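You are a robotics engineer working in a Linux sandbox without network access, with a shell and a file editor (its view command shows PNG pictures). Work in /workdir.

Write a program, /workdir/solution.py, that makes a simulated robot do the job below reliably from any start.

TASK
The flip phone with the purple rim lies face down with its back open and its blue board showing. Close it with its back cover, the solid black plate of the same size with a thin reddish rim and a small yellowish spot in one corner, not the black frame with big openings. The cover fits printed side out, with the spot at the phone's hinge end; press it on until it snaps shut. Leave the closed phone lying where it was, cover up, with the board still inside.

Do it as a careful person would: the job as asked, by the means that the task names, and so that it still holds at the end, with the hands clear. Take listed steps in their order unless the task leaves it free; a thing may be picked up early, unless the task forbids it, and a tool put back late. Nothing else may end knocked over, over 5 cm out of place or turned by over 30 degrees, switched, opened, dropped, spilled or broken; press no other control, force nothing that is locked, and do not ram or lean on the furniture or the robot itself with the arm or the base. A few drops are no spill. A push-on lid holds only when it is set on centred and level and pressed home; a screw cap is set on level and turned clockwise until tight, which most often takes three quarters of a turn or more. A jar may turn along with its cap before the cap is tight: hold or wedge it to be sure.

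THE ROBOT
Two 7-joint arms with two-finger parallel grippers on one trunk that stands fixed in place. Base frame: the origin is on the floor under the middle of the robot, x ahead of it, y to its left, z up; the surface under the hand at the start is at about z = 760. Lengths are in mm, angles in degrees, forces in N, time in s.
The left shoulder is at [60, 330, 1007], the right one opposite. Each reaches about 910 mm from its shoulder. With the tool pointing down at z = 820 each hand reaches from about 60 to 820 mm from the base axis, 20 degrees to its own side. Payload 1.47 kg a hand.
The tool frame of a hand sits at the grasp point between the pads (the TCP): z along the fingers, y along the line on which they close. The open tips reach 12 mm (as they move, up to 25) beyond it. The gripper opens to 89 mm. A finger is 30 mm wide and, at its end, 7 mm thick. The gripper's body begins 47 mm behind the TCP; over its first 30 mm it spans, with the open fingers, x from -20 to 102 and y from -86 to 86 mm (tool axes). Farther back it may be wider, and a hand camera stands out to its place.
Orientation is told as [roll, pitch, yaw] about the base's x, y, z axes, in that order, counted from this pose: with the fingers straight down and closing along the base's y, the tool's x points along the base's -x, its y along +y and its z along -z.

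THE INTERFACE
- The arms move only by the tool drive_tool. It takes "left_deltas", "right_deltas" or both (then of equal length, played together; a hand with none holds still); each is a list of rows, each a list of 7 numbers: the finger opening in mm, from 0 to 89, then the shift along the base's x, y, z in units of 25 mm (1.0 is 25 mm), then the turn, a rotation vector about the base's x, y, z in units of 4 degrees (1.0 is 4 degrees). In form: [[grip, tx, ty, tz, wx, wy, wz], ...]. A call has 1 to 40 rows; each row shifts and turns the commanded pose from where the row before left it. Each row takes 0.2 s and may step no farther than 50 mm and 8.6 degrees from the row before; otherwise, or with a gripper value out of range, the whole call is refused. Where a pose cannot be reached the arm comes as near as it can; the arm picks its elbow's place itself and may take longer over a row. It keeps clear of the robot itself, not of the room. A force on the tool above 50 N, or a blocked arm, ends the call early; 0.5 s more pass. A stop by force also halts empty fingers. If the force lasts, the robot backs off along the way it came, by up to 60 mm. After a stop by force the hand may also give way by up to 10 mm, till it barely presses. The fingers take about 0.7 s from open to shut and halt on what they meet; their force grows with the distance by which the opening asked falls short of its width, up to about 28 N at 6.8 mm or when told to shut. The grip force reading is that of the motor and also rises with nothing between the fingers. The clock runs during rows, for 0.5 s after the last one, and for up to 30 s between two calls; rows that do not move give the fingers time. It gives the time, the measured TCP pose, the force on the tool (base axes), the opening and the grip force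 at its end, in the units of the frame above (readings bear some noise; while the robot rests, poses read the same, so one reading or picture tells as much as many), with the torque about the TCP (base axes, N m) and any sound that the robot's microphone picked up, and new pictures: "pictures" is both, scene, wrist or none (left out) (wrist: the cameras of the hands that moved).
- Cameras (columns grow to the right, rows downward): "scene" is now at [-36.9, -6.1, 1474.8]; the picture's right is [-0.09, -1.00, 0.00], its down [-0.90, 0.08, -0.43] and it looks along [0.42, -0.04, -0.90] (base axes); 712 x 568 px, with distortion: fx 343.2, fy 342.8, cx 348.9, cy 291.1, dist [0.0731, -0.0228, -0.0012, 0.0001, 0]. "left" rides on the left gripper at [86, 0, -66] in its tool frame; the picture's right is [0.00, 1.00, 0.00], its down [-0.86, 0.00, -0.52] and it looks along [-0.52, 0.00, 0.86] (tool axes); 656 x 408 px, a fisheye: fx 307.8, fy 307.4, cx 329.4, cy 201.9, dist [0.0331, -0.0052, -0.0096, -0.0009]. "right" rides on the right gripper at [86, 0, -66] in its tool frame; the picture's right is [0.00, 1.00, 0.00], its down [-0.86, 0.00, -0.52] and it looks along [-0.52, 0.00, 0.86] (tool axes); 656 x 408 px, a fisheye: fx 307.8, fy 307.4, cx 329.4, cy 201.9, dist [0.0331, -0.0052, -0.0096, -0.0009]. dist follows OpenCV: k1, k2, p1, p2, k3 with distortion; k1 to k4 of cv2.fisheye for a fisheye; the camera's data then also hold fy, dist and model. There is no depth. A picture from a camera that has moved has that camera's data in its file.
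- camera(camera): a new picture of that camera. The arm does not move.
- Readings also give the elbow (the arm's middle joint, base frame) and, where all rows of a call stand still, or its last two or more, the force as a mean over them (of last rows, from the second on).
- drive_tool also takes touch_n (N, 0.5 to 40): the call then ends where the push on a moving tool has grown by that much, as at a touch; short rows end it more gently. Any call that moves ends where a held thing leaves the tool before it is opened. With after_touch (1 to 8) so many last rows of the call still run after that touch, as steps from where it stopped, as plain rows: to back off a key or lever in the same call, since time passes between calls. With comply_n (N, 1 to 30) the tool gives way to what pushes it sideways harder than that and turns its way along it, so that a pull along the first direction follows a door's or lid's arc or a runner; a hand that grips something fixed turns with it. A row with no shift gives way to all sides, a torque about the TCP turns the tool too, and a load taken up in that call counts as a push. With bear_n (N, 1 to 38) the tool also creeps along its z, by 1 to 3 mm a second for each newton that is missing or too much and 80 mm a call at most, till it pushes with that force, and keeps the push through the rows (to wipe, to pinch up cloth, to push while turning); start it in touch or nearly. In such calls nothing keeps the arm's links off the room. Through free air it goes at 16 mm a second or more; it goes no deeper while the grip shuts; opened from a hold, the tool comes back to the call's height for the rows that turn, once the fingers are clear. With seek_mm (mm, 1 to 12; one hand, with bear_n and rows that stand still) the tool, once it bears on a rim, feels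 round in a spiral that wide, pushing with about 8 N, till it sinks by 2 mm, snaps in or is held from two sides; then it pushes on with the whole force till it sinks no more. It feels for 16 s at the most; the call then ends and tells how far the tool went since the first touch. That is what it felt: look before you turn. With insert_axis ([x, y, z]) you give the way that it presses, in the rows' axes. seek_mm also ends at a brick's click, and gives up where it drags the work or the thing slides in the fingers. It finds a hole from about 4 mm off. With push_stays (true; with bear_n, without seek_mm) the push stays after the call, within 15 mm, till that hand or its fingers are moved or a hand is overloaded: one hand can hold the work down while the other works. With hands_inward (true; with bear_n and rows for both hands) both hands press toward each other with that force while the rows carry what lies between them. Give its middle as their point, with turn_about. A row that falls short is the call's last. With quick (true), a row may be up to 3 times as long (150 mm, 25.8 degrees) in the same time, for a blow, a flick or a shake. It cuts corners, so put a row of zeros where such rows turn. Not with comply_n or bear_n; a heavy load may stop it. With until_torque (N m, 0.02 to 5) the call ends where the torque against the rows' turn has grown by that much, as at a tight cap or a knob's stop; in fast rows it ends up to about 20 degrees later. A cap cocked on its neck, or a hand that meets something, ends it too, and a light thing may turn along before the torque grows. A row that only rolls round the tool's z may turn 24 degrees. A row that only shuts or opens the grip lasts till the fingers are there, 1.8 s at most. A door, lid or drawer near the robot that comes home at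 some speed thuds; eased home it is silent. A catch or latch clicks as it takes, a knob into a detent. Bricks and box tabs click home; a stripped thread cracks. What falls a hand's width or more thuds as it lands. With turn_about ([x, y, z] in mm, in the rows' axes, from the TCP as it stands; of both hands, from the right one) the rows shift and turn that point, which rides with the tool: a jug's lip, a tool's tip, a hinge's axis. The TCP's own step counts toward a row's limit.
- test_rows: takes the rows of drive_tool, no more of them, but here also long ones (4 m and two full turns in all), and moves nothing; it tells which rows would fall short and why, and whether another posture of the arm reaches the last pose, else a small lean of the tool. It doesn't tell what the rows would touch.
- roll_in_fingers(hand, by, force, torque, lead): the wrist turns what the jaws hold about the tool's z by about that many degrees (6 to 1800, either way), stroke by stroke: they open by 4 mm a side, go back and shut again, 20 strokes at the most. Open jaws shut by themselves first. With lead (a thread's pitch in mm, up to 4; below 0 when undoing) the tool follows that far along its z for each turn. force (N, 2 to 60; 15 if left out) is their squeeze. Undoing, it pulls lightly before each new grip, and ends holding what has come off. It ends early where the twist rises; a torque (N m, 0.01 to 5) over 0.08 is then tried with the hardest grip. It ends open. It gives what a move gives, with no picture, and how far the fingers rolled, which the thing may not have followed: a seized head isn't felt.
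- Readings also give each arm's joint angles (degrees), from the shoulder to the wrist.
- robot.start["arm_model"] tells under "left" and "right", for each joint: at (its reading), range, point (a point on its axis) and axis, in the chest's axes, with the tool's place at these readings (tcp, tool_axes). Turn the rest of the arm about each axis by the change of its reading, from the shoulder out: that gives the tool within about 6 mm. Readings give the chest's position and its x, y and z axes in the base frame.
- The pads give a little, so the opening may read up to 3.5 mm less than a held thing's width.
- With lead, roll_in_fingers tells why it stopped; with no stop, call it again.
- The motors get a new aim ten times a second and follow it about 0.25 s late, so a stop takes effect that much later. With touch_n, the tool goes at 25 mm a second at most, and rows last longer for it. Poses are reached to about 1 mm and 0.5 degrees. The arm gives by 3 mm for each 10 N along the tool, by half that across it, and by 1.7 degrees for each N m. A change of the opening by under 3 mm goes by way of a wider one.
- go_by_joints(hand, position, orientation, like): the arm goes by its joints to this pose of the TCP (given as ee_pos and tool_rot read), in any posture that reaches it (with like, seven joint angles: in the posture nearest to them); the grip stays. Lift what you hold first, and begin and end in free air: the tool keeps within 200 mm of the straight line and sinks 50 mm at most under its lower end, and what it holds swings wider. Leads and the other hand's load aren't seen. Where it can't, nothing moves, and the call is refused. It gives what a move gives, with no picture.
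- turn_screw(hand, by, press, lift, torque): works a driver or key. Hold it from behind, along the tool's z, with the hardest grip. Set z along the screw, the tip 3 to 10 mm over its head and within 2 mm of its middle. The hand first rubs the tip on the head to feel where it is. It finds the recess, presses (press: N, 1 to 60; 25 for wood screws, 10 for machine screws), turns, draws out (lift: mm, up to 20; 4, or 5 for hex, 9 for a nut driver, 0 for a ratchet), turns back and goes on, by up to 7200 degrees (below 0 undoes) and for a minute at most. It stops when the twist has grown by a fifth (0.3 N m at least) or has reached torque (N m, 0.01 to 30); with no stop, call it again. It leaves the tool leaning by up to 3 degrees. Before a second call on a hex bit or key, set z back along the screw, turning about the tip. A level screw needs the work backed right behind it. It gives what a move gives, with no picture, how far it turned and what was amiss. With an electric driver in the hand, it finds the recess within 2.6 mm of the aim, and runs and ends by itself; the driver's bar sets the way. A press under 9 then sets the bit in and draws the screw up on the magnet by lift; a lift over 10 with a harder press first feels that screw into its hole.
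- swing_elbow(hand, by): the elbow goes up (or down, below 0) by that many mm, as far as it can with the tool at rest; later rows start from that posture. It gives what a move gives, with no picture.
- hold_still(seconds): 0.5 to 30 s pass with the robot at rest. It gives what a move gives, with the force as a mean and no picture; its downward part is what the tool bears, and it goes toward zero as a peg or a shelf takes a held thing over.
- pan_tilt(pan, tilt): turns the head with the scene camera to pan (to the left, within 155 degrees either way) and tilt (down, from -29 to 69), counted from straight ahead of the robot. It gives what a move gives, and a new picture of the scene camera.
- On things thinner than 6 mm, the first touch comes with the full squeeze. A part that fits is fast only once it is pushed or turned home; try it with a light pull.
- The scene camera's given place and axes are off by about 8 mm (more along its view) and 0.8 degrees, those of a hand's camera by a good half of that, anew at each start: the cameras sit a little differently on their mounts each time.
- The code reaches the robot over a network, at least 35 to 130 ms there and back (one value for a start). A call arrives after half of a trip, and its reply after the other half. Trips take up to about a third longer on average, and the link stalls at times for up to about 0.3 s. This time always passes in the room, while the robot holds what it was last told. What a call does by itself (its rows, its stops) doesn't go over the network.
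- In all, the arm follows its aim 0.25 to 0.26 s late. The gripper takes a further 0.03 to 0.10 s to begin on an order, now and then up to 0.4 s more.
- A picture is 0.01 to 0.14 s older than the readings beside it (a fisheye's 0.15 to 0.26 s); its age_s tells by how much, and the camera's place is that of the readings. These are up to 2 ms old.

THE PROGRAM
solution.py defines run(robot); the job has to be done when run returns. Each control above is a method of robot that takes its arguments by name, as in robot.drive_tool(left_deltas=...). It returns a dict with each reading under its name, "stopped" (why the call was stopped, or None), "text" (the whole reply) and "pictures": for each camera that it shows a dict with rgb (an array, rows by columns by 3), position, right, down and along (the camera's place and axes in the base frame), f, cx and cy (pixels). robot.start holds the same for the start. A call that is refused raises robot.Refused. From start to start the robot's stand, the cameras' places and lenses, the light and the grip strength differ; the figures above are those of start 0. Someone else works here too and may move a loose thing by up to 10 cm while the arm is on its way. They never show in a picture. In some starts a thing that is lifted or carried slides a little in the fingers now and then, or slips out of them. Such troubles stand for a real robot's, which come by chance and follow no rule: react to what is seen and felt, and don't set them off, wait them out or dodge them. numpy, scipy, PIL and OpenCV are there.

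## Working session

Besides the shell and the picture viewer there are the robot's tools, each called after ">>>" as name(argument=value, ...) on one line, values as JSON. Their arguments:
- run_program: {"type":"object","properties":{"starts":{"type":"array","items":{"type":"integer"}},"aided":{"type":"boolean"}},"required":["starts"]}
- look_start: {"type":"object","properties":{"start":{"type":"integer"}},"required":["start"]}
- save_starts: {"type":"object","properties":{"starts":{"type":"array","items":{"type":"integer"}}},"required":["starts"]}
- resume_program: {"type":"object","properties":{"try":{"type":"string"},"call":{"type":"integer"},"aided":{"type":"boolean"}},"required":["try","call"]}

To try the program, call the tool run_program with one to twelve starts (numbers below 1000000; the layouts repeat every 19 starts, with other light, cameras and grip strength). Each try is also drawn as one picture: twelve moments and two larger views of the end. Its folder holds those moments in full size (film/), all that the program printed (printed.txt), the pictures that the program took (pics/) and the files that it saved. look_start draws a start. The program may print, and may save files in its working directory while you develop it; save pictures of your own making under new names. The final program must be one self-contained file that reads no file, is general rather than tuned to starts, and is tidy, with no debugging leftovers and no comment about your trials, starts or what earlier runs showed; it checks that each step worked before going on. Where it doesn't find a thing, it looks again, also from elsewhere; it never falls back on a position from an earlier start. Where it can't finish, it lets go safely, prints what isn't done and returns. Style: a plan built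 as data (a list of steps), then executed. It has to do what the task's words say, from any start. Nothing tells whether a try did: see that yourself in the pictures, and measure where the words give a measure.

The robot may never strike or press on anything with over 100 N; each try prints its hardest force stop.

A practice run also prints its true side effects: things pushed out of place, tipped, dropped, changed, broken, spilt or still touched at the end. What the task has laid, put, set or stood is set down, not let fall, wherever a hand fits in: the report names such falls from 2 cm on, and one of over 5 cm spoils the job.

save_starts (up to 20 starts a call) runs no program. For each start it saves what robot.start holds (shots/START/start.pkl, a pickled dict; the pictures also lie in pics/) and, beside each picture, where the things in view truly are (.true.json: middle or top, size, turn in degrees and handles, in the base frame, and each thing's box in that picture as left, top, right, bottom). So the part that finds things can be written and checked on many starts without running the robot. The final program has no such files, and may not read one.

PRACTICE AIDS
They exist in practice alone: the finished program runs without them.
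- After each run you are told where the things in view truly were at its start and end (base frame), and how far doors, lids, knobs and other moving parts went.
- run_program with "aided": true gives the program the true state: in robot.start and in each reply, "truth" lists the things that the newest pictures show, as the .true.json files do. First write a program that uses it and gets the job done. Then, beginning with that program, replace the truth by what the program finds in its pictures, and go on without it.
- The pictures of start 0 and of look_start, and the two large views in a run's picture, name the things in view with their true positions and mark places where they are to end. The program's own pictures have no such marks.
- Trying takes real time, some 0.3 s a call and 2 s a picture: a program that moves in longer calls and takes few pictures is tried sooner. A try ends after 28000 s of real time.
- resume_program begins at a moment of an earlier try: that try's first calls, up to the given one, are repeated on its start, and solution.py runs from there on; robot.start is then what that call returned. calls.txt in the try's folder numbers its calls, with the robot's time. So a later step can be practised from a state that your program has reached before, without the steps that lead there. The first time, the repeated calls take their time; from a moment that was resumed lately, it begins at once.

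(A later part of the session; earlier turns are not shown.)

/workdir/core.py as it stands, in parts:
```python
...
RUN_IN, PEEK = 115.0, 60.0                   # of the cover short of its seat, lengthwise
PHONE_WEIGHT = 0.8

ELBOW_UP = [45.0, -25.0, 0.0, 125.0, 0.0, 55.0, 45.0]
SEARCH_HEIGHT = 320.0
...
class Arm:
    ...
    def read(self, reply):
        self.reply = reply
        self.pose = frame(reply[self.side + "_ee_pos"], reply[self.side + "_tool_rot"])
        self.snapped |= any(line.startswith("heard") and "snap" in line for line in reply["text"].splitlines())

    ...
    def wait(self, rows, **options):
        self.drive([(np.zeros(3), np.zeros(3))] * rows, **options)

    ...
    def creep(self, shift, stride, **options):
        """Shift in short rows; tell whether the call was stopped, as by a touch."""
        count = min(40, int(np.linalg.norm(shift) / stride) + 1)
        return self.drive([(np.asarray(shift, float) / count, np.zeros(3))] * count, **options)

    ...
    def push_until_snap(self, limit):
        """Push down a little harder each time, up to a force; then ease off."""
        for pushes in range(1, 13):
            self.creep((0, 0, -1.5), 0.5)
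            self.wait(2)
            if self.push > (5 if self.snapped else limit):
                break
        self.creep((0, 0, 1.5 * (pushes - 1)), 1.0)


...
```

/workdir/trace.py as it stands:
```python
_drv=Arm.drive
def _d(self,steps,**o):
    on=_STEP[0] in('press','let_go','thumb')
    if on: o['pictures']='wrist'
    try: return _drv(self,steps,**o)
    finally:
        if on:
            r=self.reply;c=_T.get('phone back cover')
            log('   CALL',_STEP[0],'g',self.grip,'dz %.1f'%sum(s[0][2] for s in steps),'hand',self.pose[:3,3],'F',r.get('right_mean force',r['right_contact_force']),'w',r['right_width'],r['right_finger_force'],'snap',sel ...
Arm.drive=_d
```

```bash
cd /workdir && cp core.py solution.py; for s in 27 30; do grep -E "CALL|^line_up|^pinch" runs/022_start$s/log.txt | cut -c1-200; echo; done
```

```text
pinch True t 47.7 cov (380.1 -80.1 760.4 h0.50 t0.0) ph (380.2 99.9 777.9 h0.50 t0.0) hand [380.4 -77.6 787. ] w 52.2 16.1 tip 1.0 inpl False J [ 24   5  14 150 -72  17 106] | cover [380.0, -78.0, 761
line_up True t 63.2 cov (379.9 99.5 784.1 h0.41 t0.2) ph (380.2 99.9 777.9 h0.50 t0.0) hand [380.1 100.1 810.7] w 52.2 17.5 tip 1.0 inpl False J [ 35  22  24 121 -54  37 101] | cover [380.0, 100.0, 78
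   CALL press g 46.0 dz -7.7 hand [378.   99.9 807.3] F [0.1, -0.5, 0.3] w 52.2 17.0 snap False [378.0, 100.0, 781.0] 90.0 1
   CALL press g 46.0 dz -1.5 hand [377.4  99.5 806.2] F [0.3, 0.0, 3.1] w 52.2 17.4 snap True [377.0, 99.0, 780.0] 90.0 0
   CALL press g 46.0 dz 0.0 hand [377.4  99.5 806.2] F [0.36, -0.63, 2.91] w 52.2 17.3 snap True [377.0, 99.0, 780.0] 90.0 0
   CALL press g 46.0 dz -1.5 hand [377.7 100.7 806.1] F [-1.5, -0.2, 4.7] w 52.2 17.2 snap True [378.0, 101.0, 780.0] 90.0 0
   CALL press g 46.0 dz 0.0 hand [377.7 100.7 806.1] F [-0.54, -0.45, 4.37] w 52.2 17.1 snap True [378.0, 101.0, 780.0] 90.0 0
   CALL press g 46.0 dz -1.5 hand [378.1 101.1 806.1] F [-1.0, -2.1, 6.9] w 52.2 16.7 snap True [378.0, 101.0, 780.0] 90.0 0
   CALL press g 46.0 dz 0.0 hand [378.1 101.2 806.1] F [-0.58, -1.64, 7.89] w 52.2 16.9 snap True [378.0, 101.0, 780.0] 90.0 0
   CALL press g 46.0 dz 3.0 hand [378.  100.5 806.1] F [-0.9, 1.2, 2.4] w 52.2 17.3 snap True [378.0, 100.0, 780.0] 90.0 0
   CALL let_go g 62.0 dz 0.0 hand [378.8  99.5 805.4] F [0.06, -0.06, 0.32] w 61.7 0.0 snap True [378.0, 102.0, 780.0] 91.0 0
   CALL let_go g 62.0 dz 35.0 hand [376.6  99.4 839.2] F [0.17, -0.01, 0.21] w 61.7 0.1 snap True [378.0, 102.0, 780.0] 91.0 0
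   CALL let_go g 89.0 dz 0.0 hand [376.6  99.4 839.2] F [0.07, -0.12, -0.04] w 88.4 0.1 snap True [378.0, 102.0, 780.0] 91.0 0

pinch True t 47.0 cov (380.1 -79.7 760.8 h-0.45 t0.0) ph (380.1 100.5 778.3 h-0.43 t0.0) hand [382.4 -78.6 786.9] w 51.7 16.3 tip 0.5 inpl False J [ 22   5  15 149 -73  17 106] | cover [380.0, -79.0, 
line_up True t 61.8 cov (380.3 100.2 785.7 h-0.56 t0.4) ph (380.1 100.5 778.3 h-0.43 t0.0) hand [382.7  99.9 811.9] w 51.7 16.6 tip 0.5 inpl False J [ 34  22  25 121 -55  38 102] | cover [380.0, 100.0
   CALL press g 46.0 dz -0.8 hand [382.4 100.  810.7] F [-0.4, -0.4, 0.5] w 51.7 16.0 snap False [380.0, 100.0, 785.0] 90.0 0
   CALL press g 46.0 dz -8.0 hand [382.8 101.2 807.3] F [0.1, 1.0, 0.2] w 51.7 16.6 snap False [380.0, 101.0, 781.0] 90.0 0
   CALL press g 46.0 dz -1.5 hand [382.8 100.5 806.3] F [1.0, 0.1, 2.5] w 51.7 16.5 snap True [380.0, 100.0, 780.0] 90.0 0
   CALL press g 46.0 dz 0.0 hand [382.8 100.5 806.3] F [0.81, 0.09, 2.76] w 51.7 16.6 snap True [380.0, 100.0, 780.0] 90.0 0
   CALL press g 46.0 dz -1.5 hand [382.8 100.6 806.2] F [-0.1, -1.6, 4.4] w 51.7 16.9 snap True [380.0, 101.0, 780.0] 90.0 0
   CALL press g 46.0 dz 0.0 hand [382.8 100.6 806.2] F [-0.47, -1.42, 4.77] w 51.7 16.7 snap True [380.0, 101.0, 780.0] 90.0 0
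   CALL press g 46.0 dz -1.5 hand [383.3 101.3 806.1] F [-0.3, -2.3, 8.4] w 51.7 16.2 snap True [380.0, 101.0, 780.0] 90.0 0
   CALL press g 46.0 dz 0.0 hand [383.3 101.3 806.1] F [-0.94, -2.35, 8.39] w 51.7 16.0 snap True [380.0, 101.0, 780.0] 90.0 0
   CALL press g 46.0 dz 3.0 hand [383.4 101.4 806.2] F [-0.1, -0.6, 2.6] w 51.7 16.5 snap True [380.0, 101.0, 780.0] 90.0 0
   CALL let_go g 62.0 dz 0.0 hand [383.  101.3 805.3] F [-0.12, -0.2, 0.77] w 61.7 0.1 snap True [380.0, 102.0, 780.0] 90.0 0
   CALL let_go g 62.0 dz 35.0 hand [382.4 101.5 841.2] F [-0.03, 0.03, 0.25] w 61.7 0.1 snap True [380.0, 102.0, 780.0] 90.0 0
   CALL let_go g 89.0 dz 0.0 hand [382.4 101.5 841.2] F [0.05, -0.11, 0.08] w 88.6 0.2 snap True [380.0, 102.0, 780.0] 90.0 0
```

```bash
cd /workdir && python - <<'E'
s=open('core.py').read()
s=s.replace('''        """Push down a little harder each time, up to a force; then ease off."""
        for pushes in range(1, 13):''','''        """Push down a little harder each time, up to a force; then take the push off."""
        for _ in range(12):''')
s=s.replace('''        self.creep((0, 0, 1.5 * (pushes - 1)), 1.0)
''','''        for _ in range(3):
            if self.push < 0.7:
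                break
            self.creep((0, 0, GIVE * self.push), 1.0)
            self.wait(2)
''')
s=s.replace('''PHONE_WEIGHT = 0.8
''','''PHONE_WEIGHT = 0.8
GIVE = 0.5                                   # of the arm and its pads, per newton
''')
open('core.py','w').write(s)
E
sed -n '/def push_until_snap/,/^# ---/p' core.py; cat core.py hook.py trace.py > solution.py
```

```text
    def push_until_snap(self, limit):
        """Push down a little harder each time, up to a force; then take the push off."""
        for _ in range(12):
            self.creep((0, 0, -1.5), 0.5)
            self.wait(2)
            if self.push > (5 if self.snapped else limit):
                break
        for _ in range(3):
            if self.push < 0.7:
                break
            self.creep((0, 0, GIVE * self.push), 1.0)
            self.wait(2)


# ----------------------------------------------------------------------- job
```

>>> run_program(starts=[27,30,35,24], aided=true)

```text
start 27: the program ran to its end; ended at 144 s after 92 calls; force stops 0; side effects: none; picture: runs/023_start27/film.png
truly, at the start (base frame, mm): flip phone middle [380.0, 100.0, 773.0], turned 90.0 degrees; alcohol spray trigger middle [540.0, 369.0, 940.0], turned to -0.0 degrees (shut 0.0, open 20.0); parts tray middle [535.0, 200.0, 768.0], turned 90.0 degrees; phone main board middle [380.0, 100.0, 774.0], turned 90.0 degrees; battery spring pins middle [370.0, 92.0, 775.0], slid to -0.0 (shut 0.0, open 3.0); flip phone lid middle [380.0, 100.0, 763.0], turned to -0.0 degrees (shut 0.0, open 160.0); dead battery tin middle [535.0, 318.0, 777.0], turned 90.0 degrees; display spring pins middle [338.0, 100.0, 771.0], slid to -0.0 (shut 0.0, open 1.0); inverter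 carton middle [630.0, -329.0, 796.0], turned 105.0 degrees; alcohol spray middle [540.0, 400.0, 872.0], turned 90.0 degrees; phone back cover middle [380.0, -80.0, 761.0], turned 90.0 degrees; screen guard pack middle [671.0, -272.0, 763.0], turned 100.0 degrees; plastic jar middle [678.0, 12.0, 801.0], turned 86.0 degrees; folded bubble wrap middle [706.0, 214.0, 768.0], turned 73.0 degrees; glue tube middle [726.0, 123.0, 782.0], turned 58.0 degrees; navy round cell middle [707.0, -177.0, 769.0], turned 92.0 degrees
truly, at the end (base frame, mm): flip phone middle [380.0, 100.0, 773.0], turned 90.0 degrees; phone back cover middle [380.0, 100.0, 780.0], turned 90.0 degrees; battery spring pins middle [370.0, 92.0, 775.0], slid to -0.0 (shut 0.0, open 3.0); phone main board middle [380.0, 100.0, 774.0], turned 90.0 degrees; display spring pins middle [338.0, 100.0, 771.0], slid to -0.0 (shut 0.0, open 1.0); flip phone lid middle [380.0, 100.0, 763.0], turned to -0.0 degrees (shut 0.0, open 160.0); parts tray middle [535.0, 200.0, 768.0], turned 90.0 degrees; alcohol spray trigger middle [540.0, 369.0, 940.0], turned to -0.0 degrees (shut 0.0, open 20.0); dead battery tin middle [535.0, 318.0, 777.0], turned 90.0 degrees; alcohol spray middle [540.0, 400.0, 872.0], turned 90.0 degrees; plastic jar middle [678.0, 12.0, 801.0], turned 86.0 degrees; radio board middle [708.0, 99.0, 761.0], turned 98.0 degrees; glue tube middle [726.0, 123.0, 782.0], turned 58.0 degrees; folded bubble wrap middle [706.0, 214.0, 768.0], turned 73.0 degrees; loudspeaker middle [701.0, -54.0, 773.0], turned 90.0 degrees; bright round cell middle [759.0, 164.0, 785.0], turned 70.0 degrees
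truly, parts that move: alcohol spray trigger turns from 0 (shut) to 20 (open) degrees: -0 at the start, -0 to -0 on the way, -0 at the end; battery spring pins slides from 0 (shut) to 3 (open) mm: -0 at the start, -0 to -0 on the way, -0 at the end; flip phone lid turns from 0 (shut) to 160 (open) degrees: -0 at the start, -0 to -0 on the way, -0 at the end; display spring pins slides from 0 (shut) to 1 (open) mm: -0 at the start, -0 to -0 on the way, -0 at the end
Could not carry the cover to the phone: the cover slipped out of the fingers.
Could not carry the cover to the phone: the cover slipped out of the fingers.
The phone is shut.

start 30: the program ran to its end; ended at 84 s after 52 calls; force stops 0; side effects: none; picture: runs/023_start30/film.png
truly, at the start (base frame, mm): flip phone middle [380.0, 100.0, 773.0], turned 90.0 degrees; alcohol spray trigger middle [540.0, 369.0, 940.0], turned to -0.0 degrees (shut 0.0, open 20.0); phone main board middle [380.0, 100.0, 774.0], turned 90.0 degrees; battery spring pins middle [370.0, 92.0, 775.0], slid to -0.0 (shut 0.0, open 3.0); flip phone lid middle [380.0, 100.0, 763.0], turned to -0.0 degrees (shut 0.0, open 160.0); display spring pins middle [338.0, 100.0, 771.0], slid to -0.0 (shut 0.0, open 1.0); inverter carton middle [630.0, -329.0, 796.0], turned 105.0 degrees; parts tray middle [535.0, 200.0, 768.0], turned 90.0 degrees; phone back cover middle [380.0, -80.0, 761.0], turned 90.0 degrees; screen guard pack middle [671.0, -272.0, 763.0], turned 100.0 degrees; dead battery tin middle [535.0, 318.0, 777.0], turned 90.0 degrees; navy round cell middle [707.0, -177.0, 769.0], turned 92.0 degrees; alcohol spray middle [540.0, 400.0, 872.0], turned 90.0 degrees; tissue wisp middle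 [732.0, -154.0, 771.0]; tissue shred middle [744.0, -208.0, 771.0]; small display frame middle [719.0, -110.0, 761.0], turned 102.0 degrees
truly, at the end (base frame, mm): flip phone middle [380.0, 99.0, 773.0], turned 90.0 degrees; phone back cover middle [380.0, 99.0, 780.0], turned 90.0 degrees; phone main board middle [379.0, 99.0, 774.0], turned 90.0 degrees; flip phone lid middle [380.0, 99.0, 763.0], turned to -0.0 degrees (shut 0.0, open 160.0); parts tray middle [535.0, 200.0, 768.0], turned 90.0 degrees; alcohol spray trigger middle [540.0, 369.0, 940.0], turned to -0.0 degrees (shut 0.0, open 20.0); dead battery tin middle [535.0, 318.0, 777.0], turned 90.0 degrees; alcohol spray middle [540.0, 400.0, 872.0], turned 90.0 degrees; plastic jar middle [678.0, 12.0, 801.0], turned 86.0 degrees; radio board middle [708.0, 99.0, 761.0], turned 98.0 degrees; glue tube middle [726.0, 123.0, 782.0], turned 58.0 degrees; folded bubble wrap middle [706.0, 214.0, 768.0], turned 73.0 degrees; loudspeaker middle [701.0, -54.0, 773.0], turned 90.0 degrees; bright round cell middle [759.0, 164.0, 785.0], turned 70.0 degrees; card reader case lid middle [758.0, 175.0, 775.0], turned 117.0 degrees; card reader middle [758.0, 175.0, 765.0], turned 117.0 degrees
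truly, parts that move: alcohol spray trigger turns from 0 (shut) to 20 (open) degrees: -0 at the start, -0 to -0 on the way, -0 at the end; battery spring pins slides from 0 (shut) to 3 (open) mm: -0 at the start, -0 to -0 on the way, -0 at the end; flip phone lid turns from 0 (shut) to 160 (open) degrees: -0 at the start, -0 to 0.3 on the way, -0 at the end; display spring pins slides from 0 (shut) to 1 (open) mm: -0 at the start, -0 to -0 on the way, -0 at the end
The phone is shut.

start 35: the program ran to its end; ended at 86 s after 53 calls; force stops 0; side effects: none; picture: runs/023_start35/film.png
truly, at the start (base frame, mm): flip phone middle [380.0, 100.0, 773.0], turned 90.0 degrees; alcohol spray trigger middle [540.0, 369.0, 940.0], turned to -0.0 degrees (shut 0.0, open 20.0); phone main board middle [380.0, 100.0, 774.0], turned 90.0 degrees; flip phone lid middle [380.0, 100.0, 763.0], turned to -0.0 degrees (shut 0.0, open 160.0); parts tray middle [535.0, 200.0, 768.0], turned 90.0 degrees; phone back cover middle [380.0, -80.0, 761.0], turned 90.0 degrees; dead battery tin middle [535.0, 318.0, 777.0], turned 90.0 degrees; alcohol spray middle [540.0, 400.0, 872.0], turned 90.0 degrees; plastic jar middle [678.0, 12.0, 801.0], turned 86.0 degrees; glue tube middle [726.0, 123.0, 782.0], turned 58.0 degrees; folded bubble wrap middle [706.0, 214.0, 768.0], turned 73.0 degrees; inverter carton middle [630.0, -329.0, 796.0], turned 105.0 degrees; radio board middle [708.0, 99.0, 761.0], turned 98.0 degrees; navy round cell middle [707.0, -177.0, 769.0], turned 92.0 degrees; loudspeaker middle [701.0, -54.0, 773.0], turned 90.0 degrees; screen guard pack middle [671.0, -272.0, 763.0], turned 100.0 degrees
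truly, at the end (base frame, mm): flip phone middle [380.0, 100.0, 773.0], turned 90.0 degrees; phone back cover middle [380.0, 100.0, 780.0], turned 90.0 degrees; phone main board middle [380.0, 100.0, 774.0], turned 90.0 degrees; flip phone lid middle [380.0, 100.0, 763.0], turned to -0.0 degrees (shut 0.0, open 160.0); parts tray middle [535.0, 200.0, 768.0], turned 90.0 degrees; alcohol spray trigger middle [540.0, 369.0, 940.0], turned to -0.0 degrees (shut 0.0, open 20.0); dead battery tin middle [535.0, 318.0, 777.0], turned 90.0 degrees; alcohol spray middle [540.0, 400.0, 872.0], turned 90.0 degrees; plastic jar middle [678.0, 12.0, 801.0], turned 86.0 degrees; radio board middle [708.0, 99.0, 761.0], turned 98.0 degrees; glue tube middle [726.0, 123.0, 782.0], turned 58.0 degrees; folded bubble wrap middle [706.0, 214.0, 768.0], turned 73.0 degrees; loudspeaker middle [701.0, -54.0, 773.0], turned 90.0 degrees; bright round cell middle [759.0, 164.0, 785.0], turned 70.0 degrees; card reader case lid middle [758.0, 175.0, 775.0], turned 117.0 degrees; card reader middle [758.0, 175.0, 765.0], turned 117.0 degrees
truly, parts that move: alcohol spray trigger turns from 0 (shut) to 20 (open) degrees: -0 at the start, -0 to -0 on the way, -0 at the end; flip phone lid turns from 0 (shut) to 160 (open) degrees: -0 at the start, -0 to -0 on the way, -0 at the end; battery spring pins slides from 0 (shut) to 3 (open) mm: -0 at the start, -0 to -0 on the way, -0 at the end; display spring pins slides from 0 (shut) to 1 (open) mm: -0 at the start, -0 to -0 on the way, -0 at the end
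The phone is shut.

start 24: the program ran to its end; ended at 81 s after 49 calls; force stops 0; side effects: none; picture: runs/023_start24/film.png
truly, at the start (base frame, mm): flip phone middle [380.0, 100.0, 773.0], turned 90.0 degrees; alcohol spray trigger middle [540.0, 370.0, 940.0], turned to -0.0 degrees (shut 0.0, open 20.0); phone back cover middle [380.0, -80.0, 761.0], turned 90.0 degrees; phone main board middle [380.0, 100.0, 774.0], turned 90.0 degrees; flip phone lid middle [380.0, 100.0, 763.0], turned to -0.0 degrees (shut 0.0, open 160.0); parts tray middle [535.0, 200.0, 768.0], turned 90.0 degrees; alcohol spray middle [540.0, 400.0, 872.0], turned 90.0 degrees; dead battery tin middle [535.0, 318.0, 777.0], turned 90.0 degrees; inverter carton middle [630.0, -329.0, 796.0], turned 105.0 degrees; screen guard pack middle [671.0, -272.0, 763.0], turned 100.0 degrees; navy round cell middle [707.0, -177.0, 769.0], turned 92.0 degrees; plastic jar middle [678.0, 12.0, 801.0], turned 86.0 degrees; tissue wisp middle [732.0, -153.0, 771.0]; loudspeaker middle [701.0, -54.0, 773.0], turned 90.0 degrees; small display frame middle [719.0, -110.0, 761.0], turned 102.0 degrees; folded bubble wrap middle [706.0, 214.0, 768.0], turned 73.0 degrees
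truly, at the end (base frame, mm): flip phone middle [379.0, 100.0, 773.0], turned 90.0 degrees; phone back cover middle [379.0, 100.0, 780.0], turned 90.0 degrees; phone main board middle [379.0, 100.0, 774.0], turned 90.0 degrees; flip phone lid middle [379.0, 100.0, 763.0], turned to -0.0 degrees (shut 0.0, open 160.0); parts tray middle [535.0, 200.0, 768.0], turned 90.0 degrees; alcohol spray trigger middle [540.0, 370.0, 940.0], turned to -0.0 degrees (shut 0.0, open 20.0); dead battery tin middle [535.0, 318.0, 777.0], turned 90.0 degrees; alcohol spray middle [540.0, 400.0, 872.0], turned 90.0 degrees; plastic jar middle [678.0, 12.0, 801.0], turned 86.0 degrees; radio board middle [708.0, 99.0, 761.0], turned 98.0 degrees; glue tube middle [725.0, 123.0, 782.0], turned 58.0 degrees; folded bubble wrap middle [706.0, 214.0, 768.0], turned 73.0 degrees; loudspeaker middle [701.0, -54.0, 773.0], turned 90.0 degrees; bright round cell middle [759.0, 164.0, 785.0], turned 70.0 degrees; card reader case lid middle [758.0, 175.0, 775.0], turned 117.0 degrees; card reader middle [758.0, 175.0, 765.0], turned 117.0 degrees
truly, parts that move: alcohol spray trigger turns from 0 (shut) to 20 (open) degrees: -0 at the start, -0 to -0 on the way, -0 at the end; flip phone lid turns from 0 (shut) to 160 (open) degrees: -0 at the start, -0 to 0.5 on the way, -0 at the end; battery spring pins slides from 0 (shut) to 3 (open) mm: -0 at the start, -0 to -0 on the way, -0 at the end; display spring pins slides from 0 (shut) to 1 (open) mm: -0 at the start, -0 to -0 on the way, -0 at the end
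The phone is shut.
```

```bash
cd /workdir && cp core_v3.py solution.py; for s in 27 30 35 24; do grep -E "CALL" runs/023_start$s/log.txt | grep -v "press g 46.0 dz -1.5" | sed 's/   CALL //; s/snap //' | head -n -1 | cut -c1-130; echo; done
```

```text
let_go g 62.0 dz 0.0 hand [355.4 -56.6 814.6] F [0.12, -0.23, -0.03] w 61.4 0.1 False [368.0, -69.0, 761.0] 96.0 0
let_go g 62.0 dz 35.0 hand [356.3 -55.2 847.5] F [-0.32, -0.02, 0.45] w 61.4 0.0 False [368.0, -69.0, 761.0] 96.0 0
let_go g 89.0 dz 0.0 hand [356.3 -55.2 847.6] F [0.0, 0.11, 0.04] w 88.7 0.0 False [368.0, -69.0, 761.0] 96.0 0
let_go g 62.0 dz 0.0 hand [284.4   2.2 817. ] F [-0.33, 0.14, 0.0] w 61.6 0.2 False [297.0, -11.0, 761.0] 95.0 0
let_go g 62.0 dz 35.0 hand [283.7   3.4 853.3] F [0.39, -0.2, 0.38] w 61.6 0.0 False [297.0, -11.0, 761.0] 95.0 0
let_go g 89.0 dz 0.0 hand [283.7   3.4 853.3] F [-0.05, -0.09, 0.18] w 88.9 0.0 False [297.0, -11.0, 761.0] 95.0 0
press g 46.0 dz -7.1 hand [381.5 100.6 807.4] F [-0.1, 0.3, 0.4] w 51.9 16.2 False [380.0, 101.0, 781.0] 90.0 0
press g 46.0 dz 0.0 hand [382.   99.9 806.1] F [0.26, -0.5, 2.55] w 51.9 17.3 True [381.0, 100.0, 780.0] 90.0 0
press g 46.0 dz 0.0 hand [381.6 100.3 806. ] F [0.48, -0.44, 5.91] w 51.9 16.9 True [380.0, 100.0, 780.0] 90.0 0
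press g 46.0 dz 3.0 hand [380.9 100.4 806.1] F [0.3, 0.1, 1.5] w 51.9 17.3 True [380.0, 100.0, 780.0] 90.0 0
press g 46.0 dz 0.0 hand [381.4 100.1 806.3] F [-0.05, 0.14, 0.05] w 51.9 17.1 True [380.0, 100.0, 780.0] 90.0 0
let_go g 62.0 dz 0.0 hand [381.4 100.1 806.2] F [-0.09, -0.05, 0.0] w 61.8 0.0 True [380.0, 100.0, 780.0] 90.0 0
let_go g 62.0 dz 35.0 hand [382.8 101.8 841.9] F [-0.19, -0.35, -0.18] w 61.8 0.0 True [380.0, 100.0, 780.0] 90.0 0

press g 46.0 dz -7.0 hand [381.3 100.7 807.1] F [0.2, -0.1, 1.0] w 52.2 16.3 False [380.0, 101.0, 781.0] 90.0 1
press g 46.0 dz 0.0 hand [381.2 100.1 807. ] F [0.05, -0.03, 2.38] w 52.2 16.2 False [380.0, 100.0, 781.0] 90.0 1
press g 46.0 dz 0.0 hand [381.  100.1 806. ] F [-0.38, -0.82, 4.6] w 52.2 16.5 True [380.0, 100.0, 780.0] 90.0 0
press g 46.0 dz 0.0 hand [381.  100.2 806. ] F [-0.98, -1.7, 6.92] w 52.2 16.3 True [380.0, 100.0, 780.0] 90.0 0
press g 46.0 dz 3.5 hand [381.  100.  806.1] F [-0.6, 0.7, 1.2] w 52.2 16.4 True [379.0, 100.0, 780.0] 90.0 0
press g 46.0 dz 0.0 hand [381.  100.  806.2] F [0.18, -0.15, 1.08] w 52.2 16.3 True [379.0, 100.0, 780.0] 90.0 0
press g 46.0 dz 0.5 hand [381.  100.  806.2] F [0.5, 0.0, -0.7] w 52.2 16.3 True [379.0, 100.0, 780.0] 90.0 0
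press g 46.0 dz 0.0 hand [381.   99.9 806.8] F [-0.08, 0.09, -0.4] w 52.2 16.5 True [379.0, 100.0, 781.0] 90.0 0
let_go g 62.0 dz 0.0 hand [381.  100.  806.8] F [0.34, 0.03, -0.16] w 61.8 0.0 True [380.0, 99.0, 780.0] 90.0 0
let_go g 62.0 dz 35.0 hand [381.3  99.9 841.7] F [0.19, -0.02, 0.09] w 61.8 0.0 True [380.0, 99.0, 780.0] 90.0 0

press g 46.0 dz -0.0 hand [380.7  99.5 811.3] F [-0.07, -0.07, -0.04] w 52.0 16.1 False [379.0, 100.0, 785.0] 90.0 0
press g 46.0 dz -8.0 hand [381.1  99.8 807.6] F [-0.4, -0.4, 0.3] w 52.0 16.2 False [380.0, 100.0, 781.0] 90.0 0
press g 46.0 dz 0.0 hand [381.3  99.9 806.3] F [-0.45, -0.94, 2.94] w 52.0 16.1 True [380.0, 100.0, 780.0] 90.0 0
press g 46.0 dz 0.0 hand [381.2  99.9 806.3] F [-0.01, -1.2, 5.4] w 52.0 16.4 True [380.0, 100.0, 780.0] 90.0 0
press g 46.0 dz 2.7 hand [381.3  99.5 806.3] F [-0.1, -1.6, 1.8] w 52.0 16.3 True [380.0, 100.0, 780.0] 90.0 0
press g 46.0 dz 0.0 hand [381.3  99.9 806.3] F [0.01, -0.2, 0.34] w 52.0 16.3 True [380.0, 100.0, 780.0] 90.0 0
let_go g 62.0 dz 0.0 hand [381.3  99.8 806.3] F [0.04, -0.06, 0.04] w 61.3 0.1 True [380.0, 100.0, 780.0] 90.0 0
let_go g 62.0 dz 35.0 hand [381.3  99.4 841.9] F [0.02, -0.18, 0.02] w 61.3 0.0 True [380.0, 100.0, 780.0] 90.0 0

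press g 46.0 dz -1.8 hand [382.5 100.1 809.5] F [-0.2, 0.2, -0.1] w 52.1 12.7 False [379.0, 100.0, 783.0] 90.0 1
press g 46.0 dz -8.0 hand [382.9  99.2 806.6] F [0.7, 0.6, -0.7] w 52.1 13.1 True [379.0, 99.0, 781.0] 90.0 0
press g 46.0 dz 0.0 hand [383.6  98.9 805.9] F [0.65, 0.24, 2.11] w 52.1 12.5 True [380.0, 99.0, 780.0] 90.0 0
press g 46.0 dz 0.0 hand [383.4  99.5 805.8] F [0.41, -1.62, 5.26] w 52.1 12.9 True [380.0, 99.0, 780.0] 90.0 0
press g 46.0 dz 2.6 hand [383.1  99.5 805.9] F [1.0, -0.4, 0.9] w 52.1 12.7 True [380.0, 99.0, 780.0] 90.0 0
press g 46.0 dz 0.0 hand [383.2  99.5 805.9] F [0.02, -0.16, 0.85] w 52.1 12.7 True [380.0, 99.0, 780.0] 90.0 0
press g 46.0 dz 0.4 hand [382.6 100.3 806.9] F [0.1, 0.2, -0.9] w 52.1 12.6 True [379.0, 100.0, 781.0] 90.0 0
press g 46.0 dz 0.0 hand [382.7 100.3 807.1] F [0.17, -0.14, -0.7] w 52.1 13.1 True [379.0, 100.0, 781.0] 90.0 0
let_go g 62.0 dz 0.0 hand [382.7 100.3 807.1] F [0.04, -0.14, -0.22] w 61.4 0.1 True [379.0, 100.0, 780.0] 90.0 0
let_go g 62.0 dz 35.0 hand [383.2  99.9 842. ] F [-0.06, -0.33, 0.0] w 62.0 0.1 True [379.0, 100.0, 780.0] 90.0 0
```

```bash
cd /workdir && sed -i 's/if self.push < 0.7:/if self.push < 1.3:/' core.py && cp core.py core_v4.py && cp core.py solution.py && python -m pyflakes solution.py 2>&1 | head; awk 'length>120' solution.py; grep -nE "truth|open\(|pickle|start [0-9]" solution.py
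```

```text
python3.13: No module named pyflakes
```

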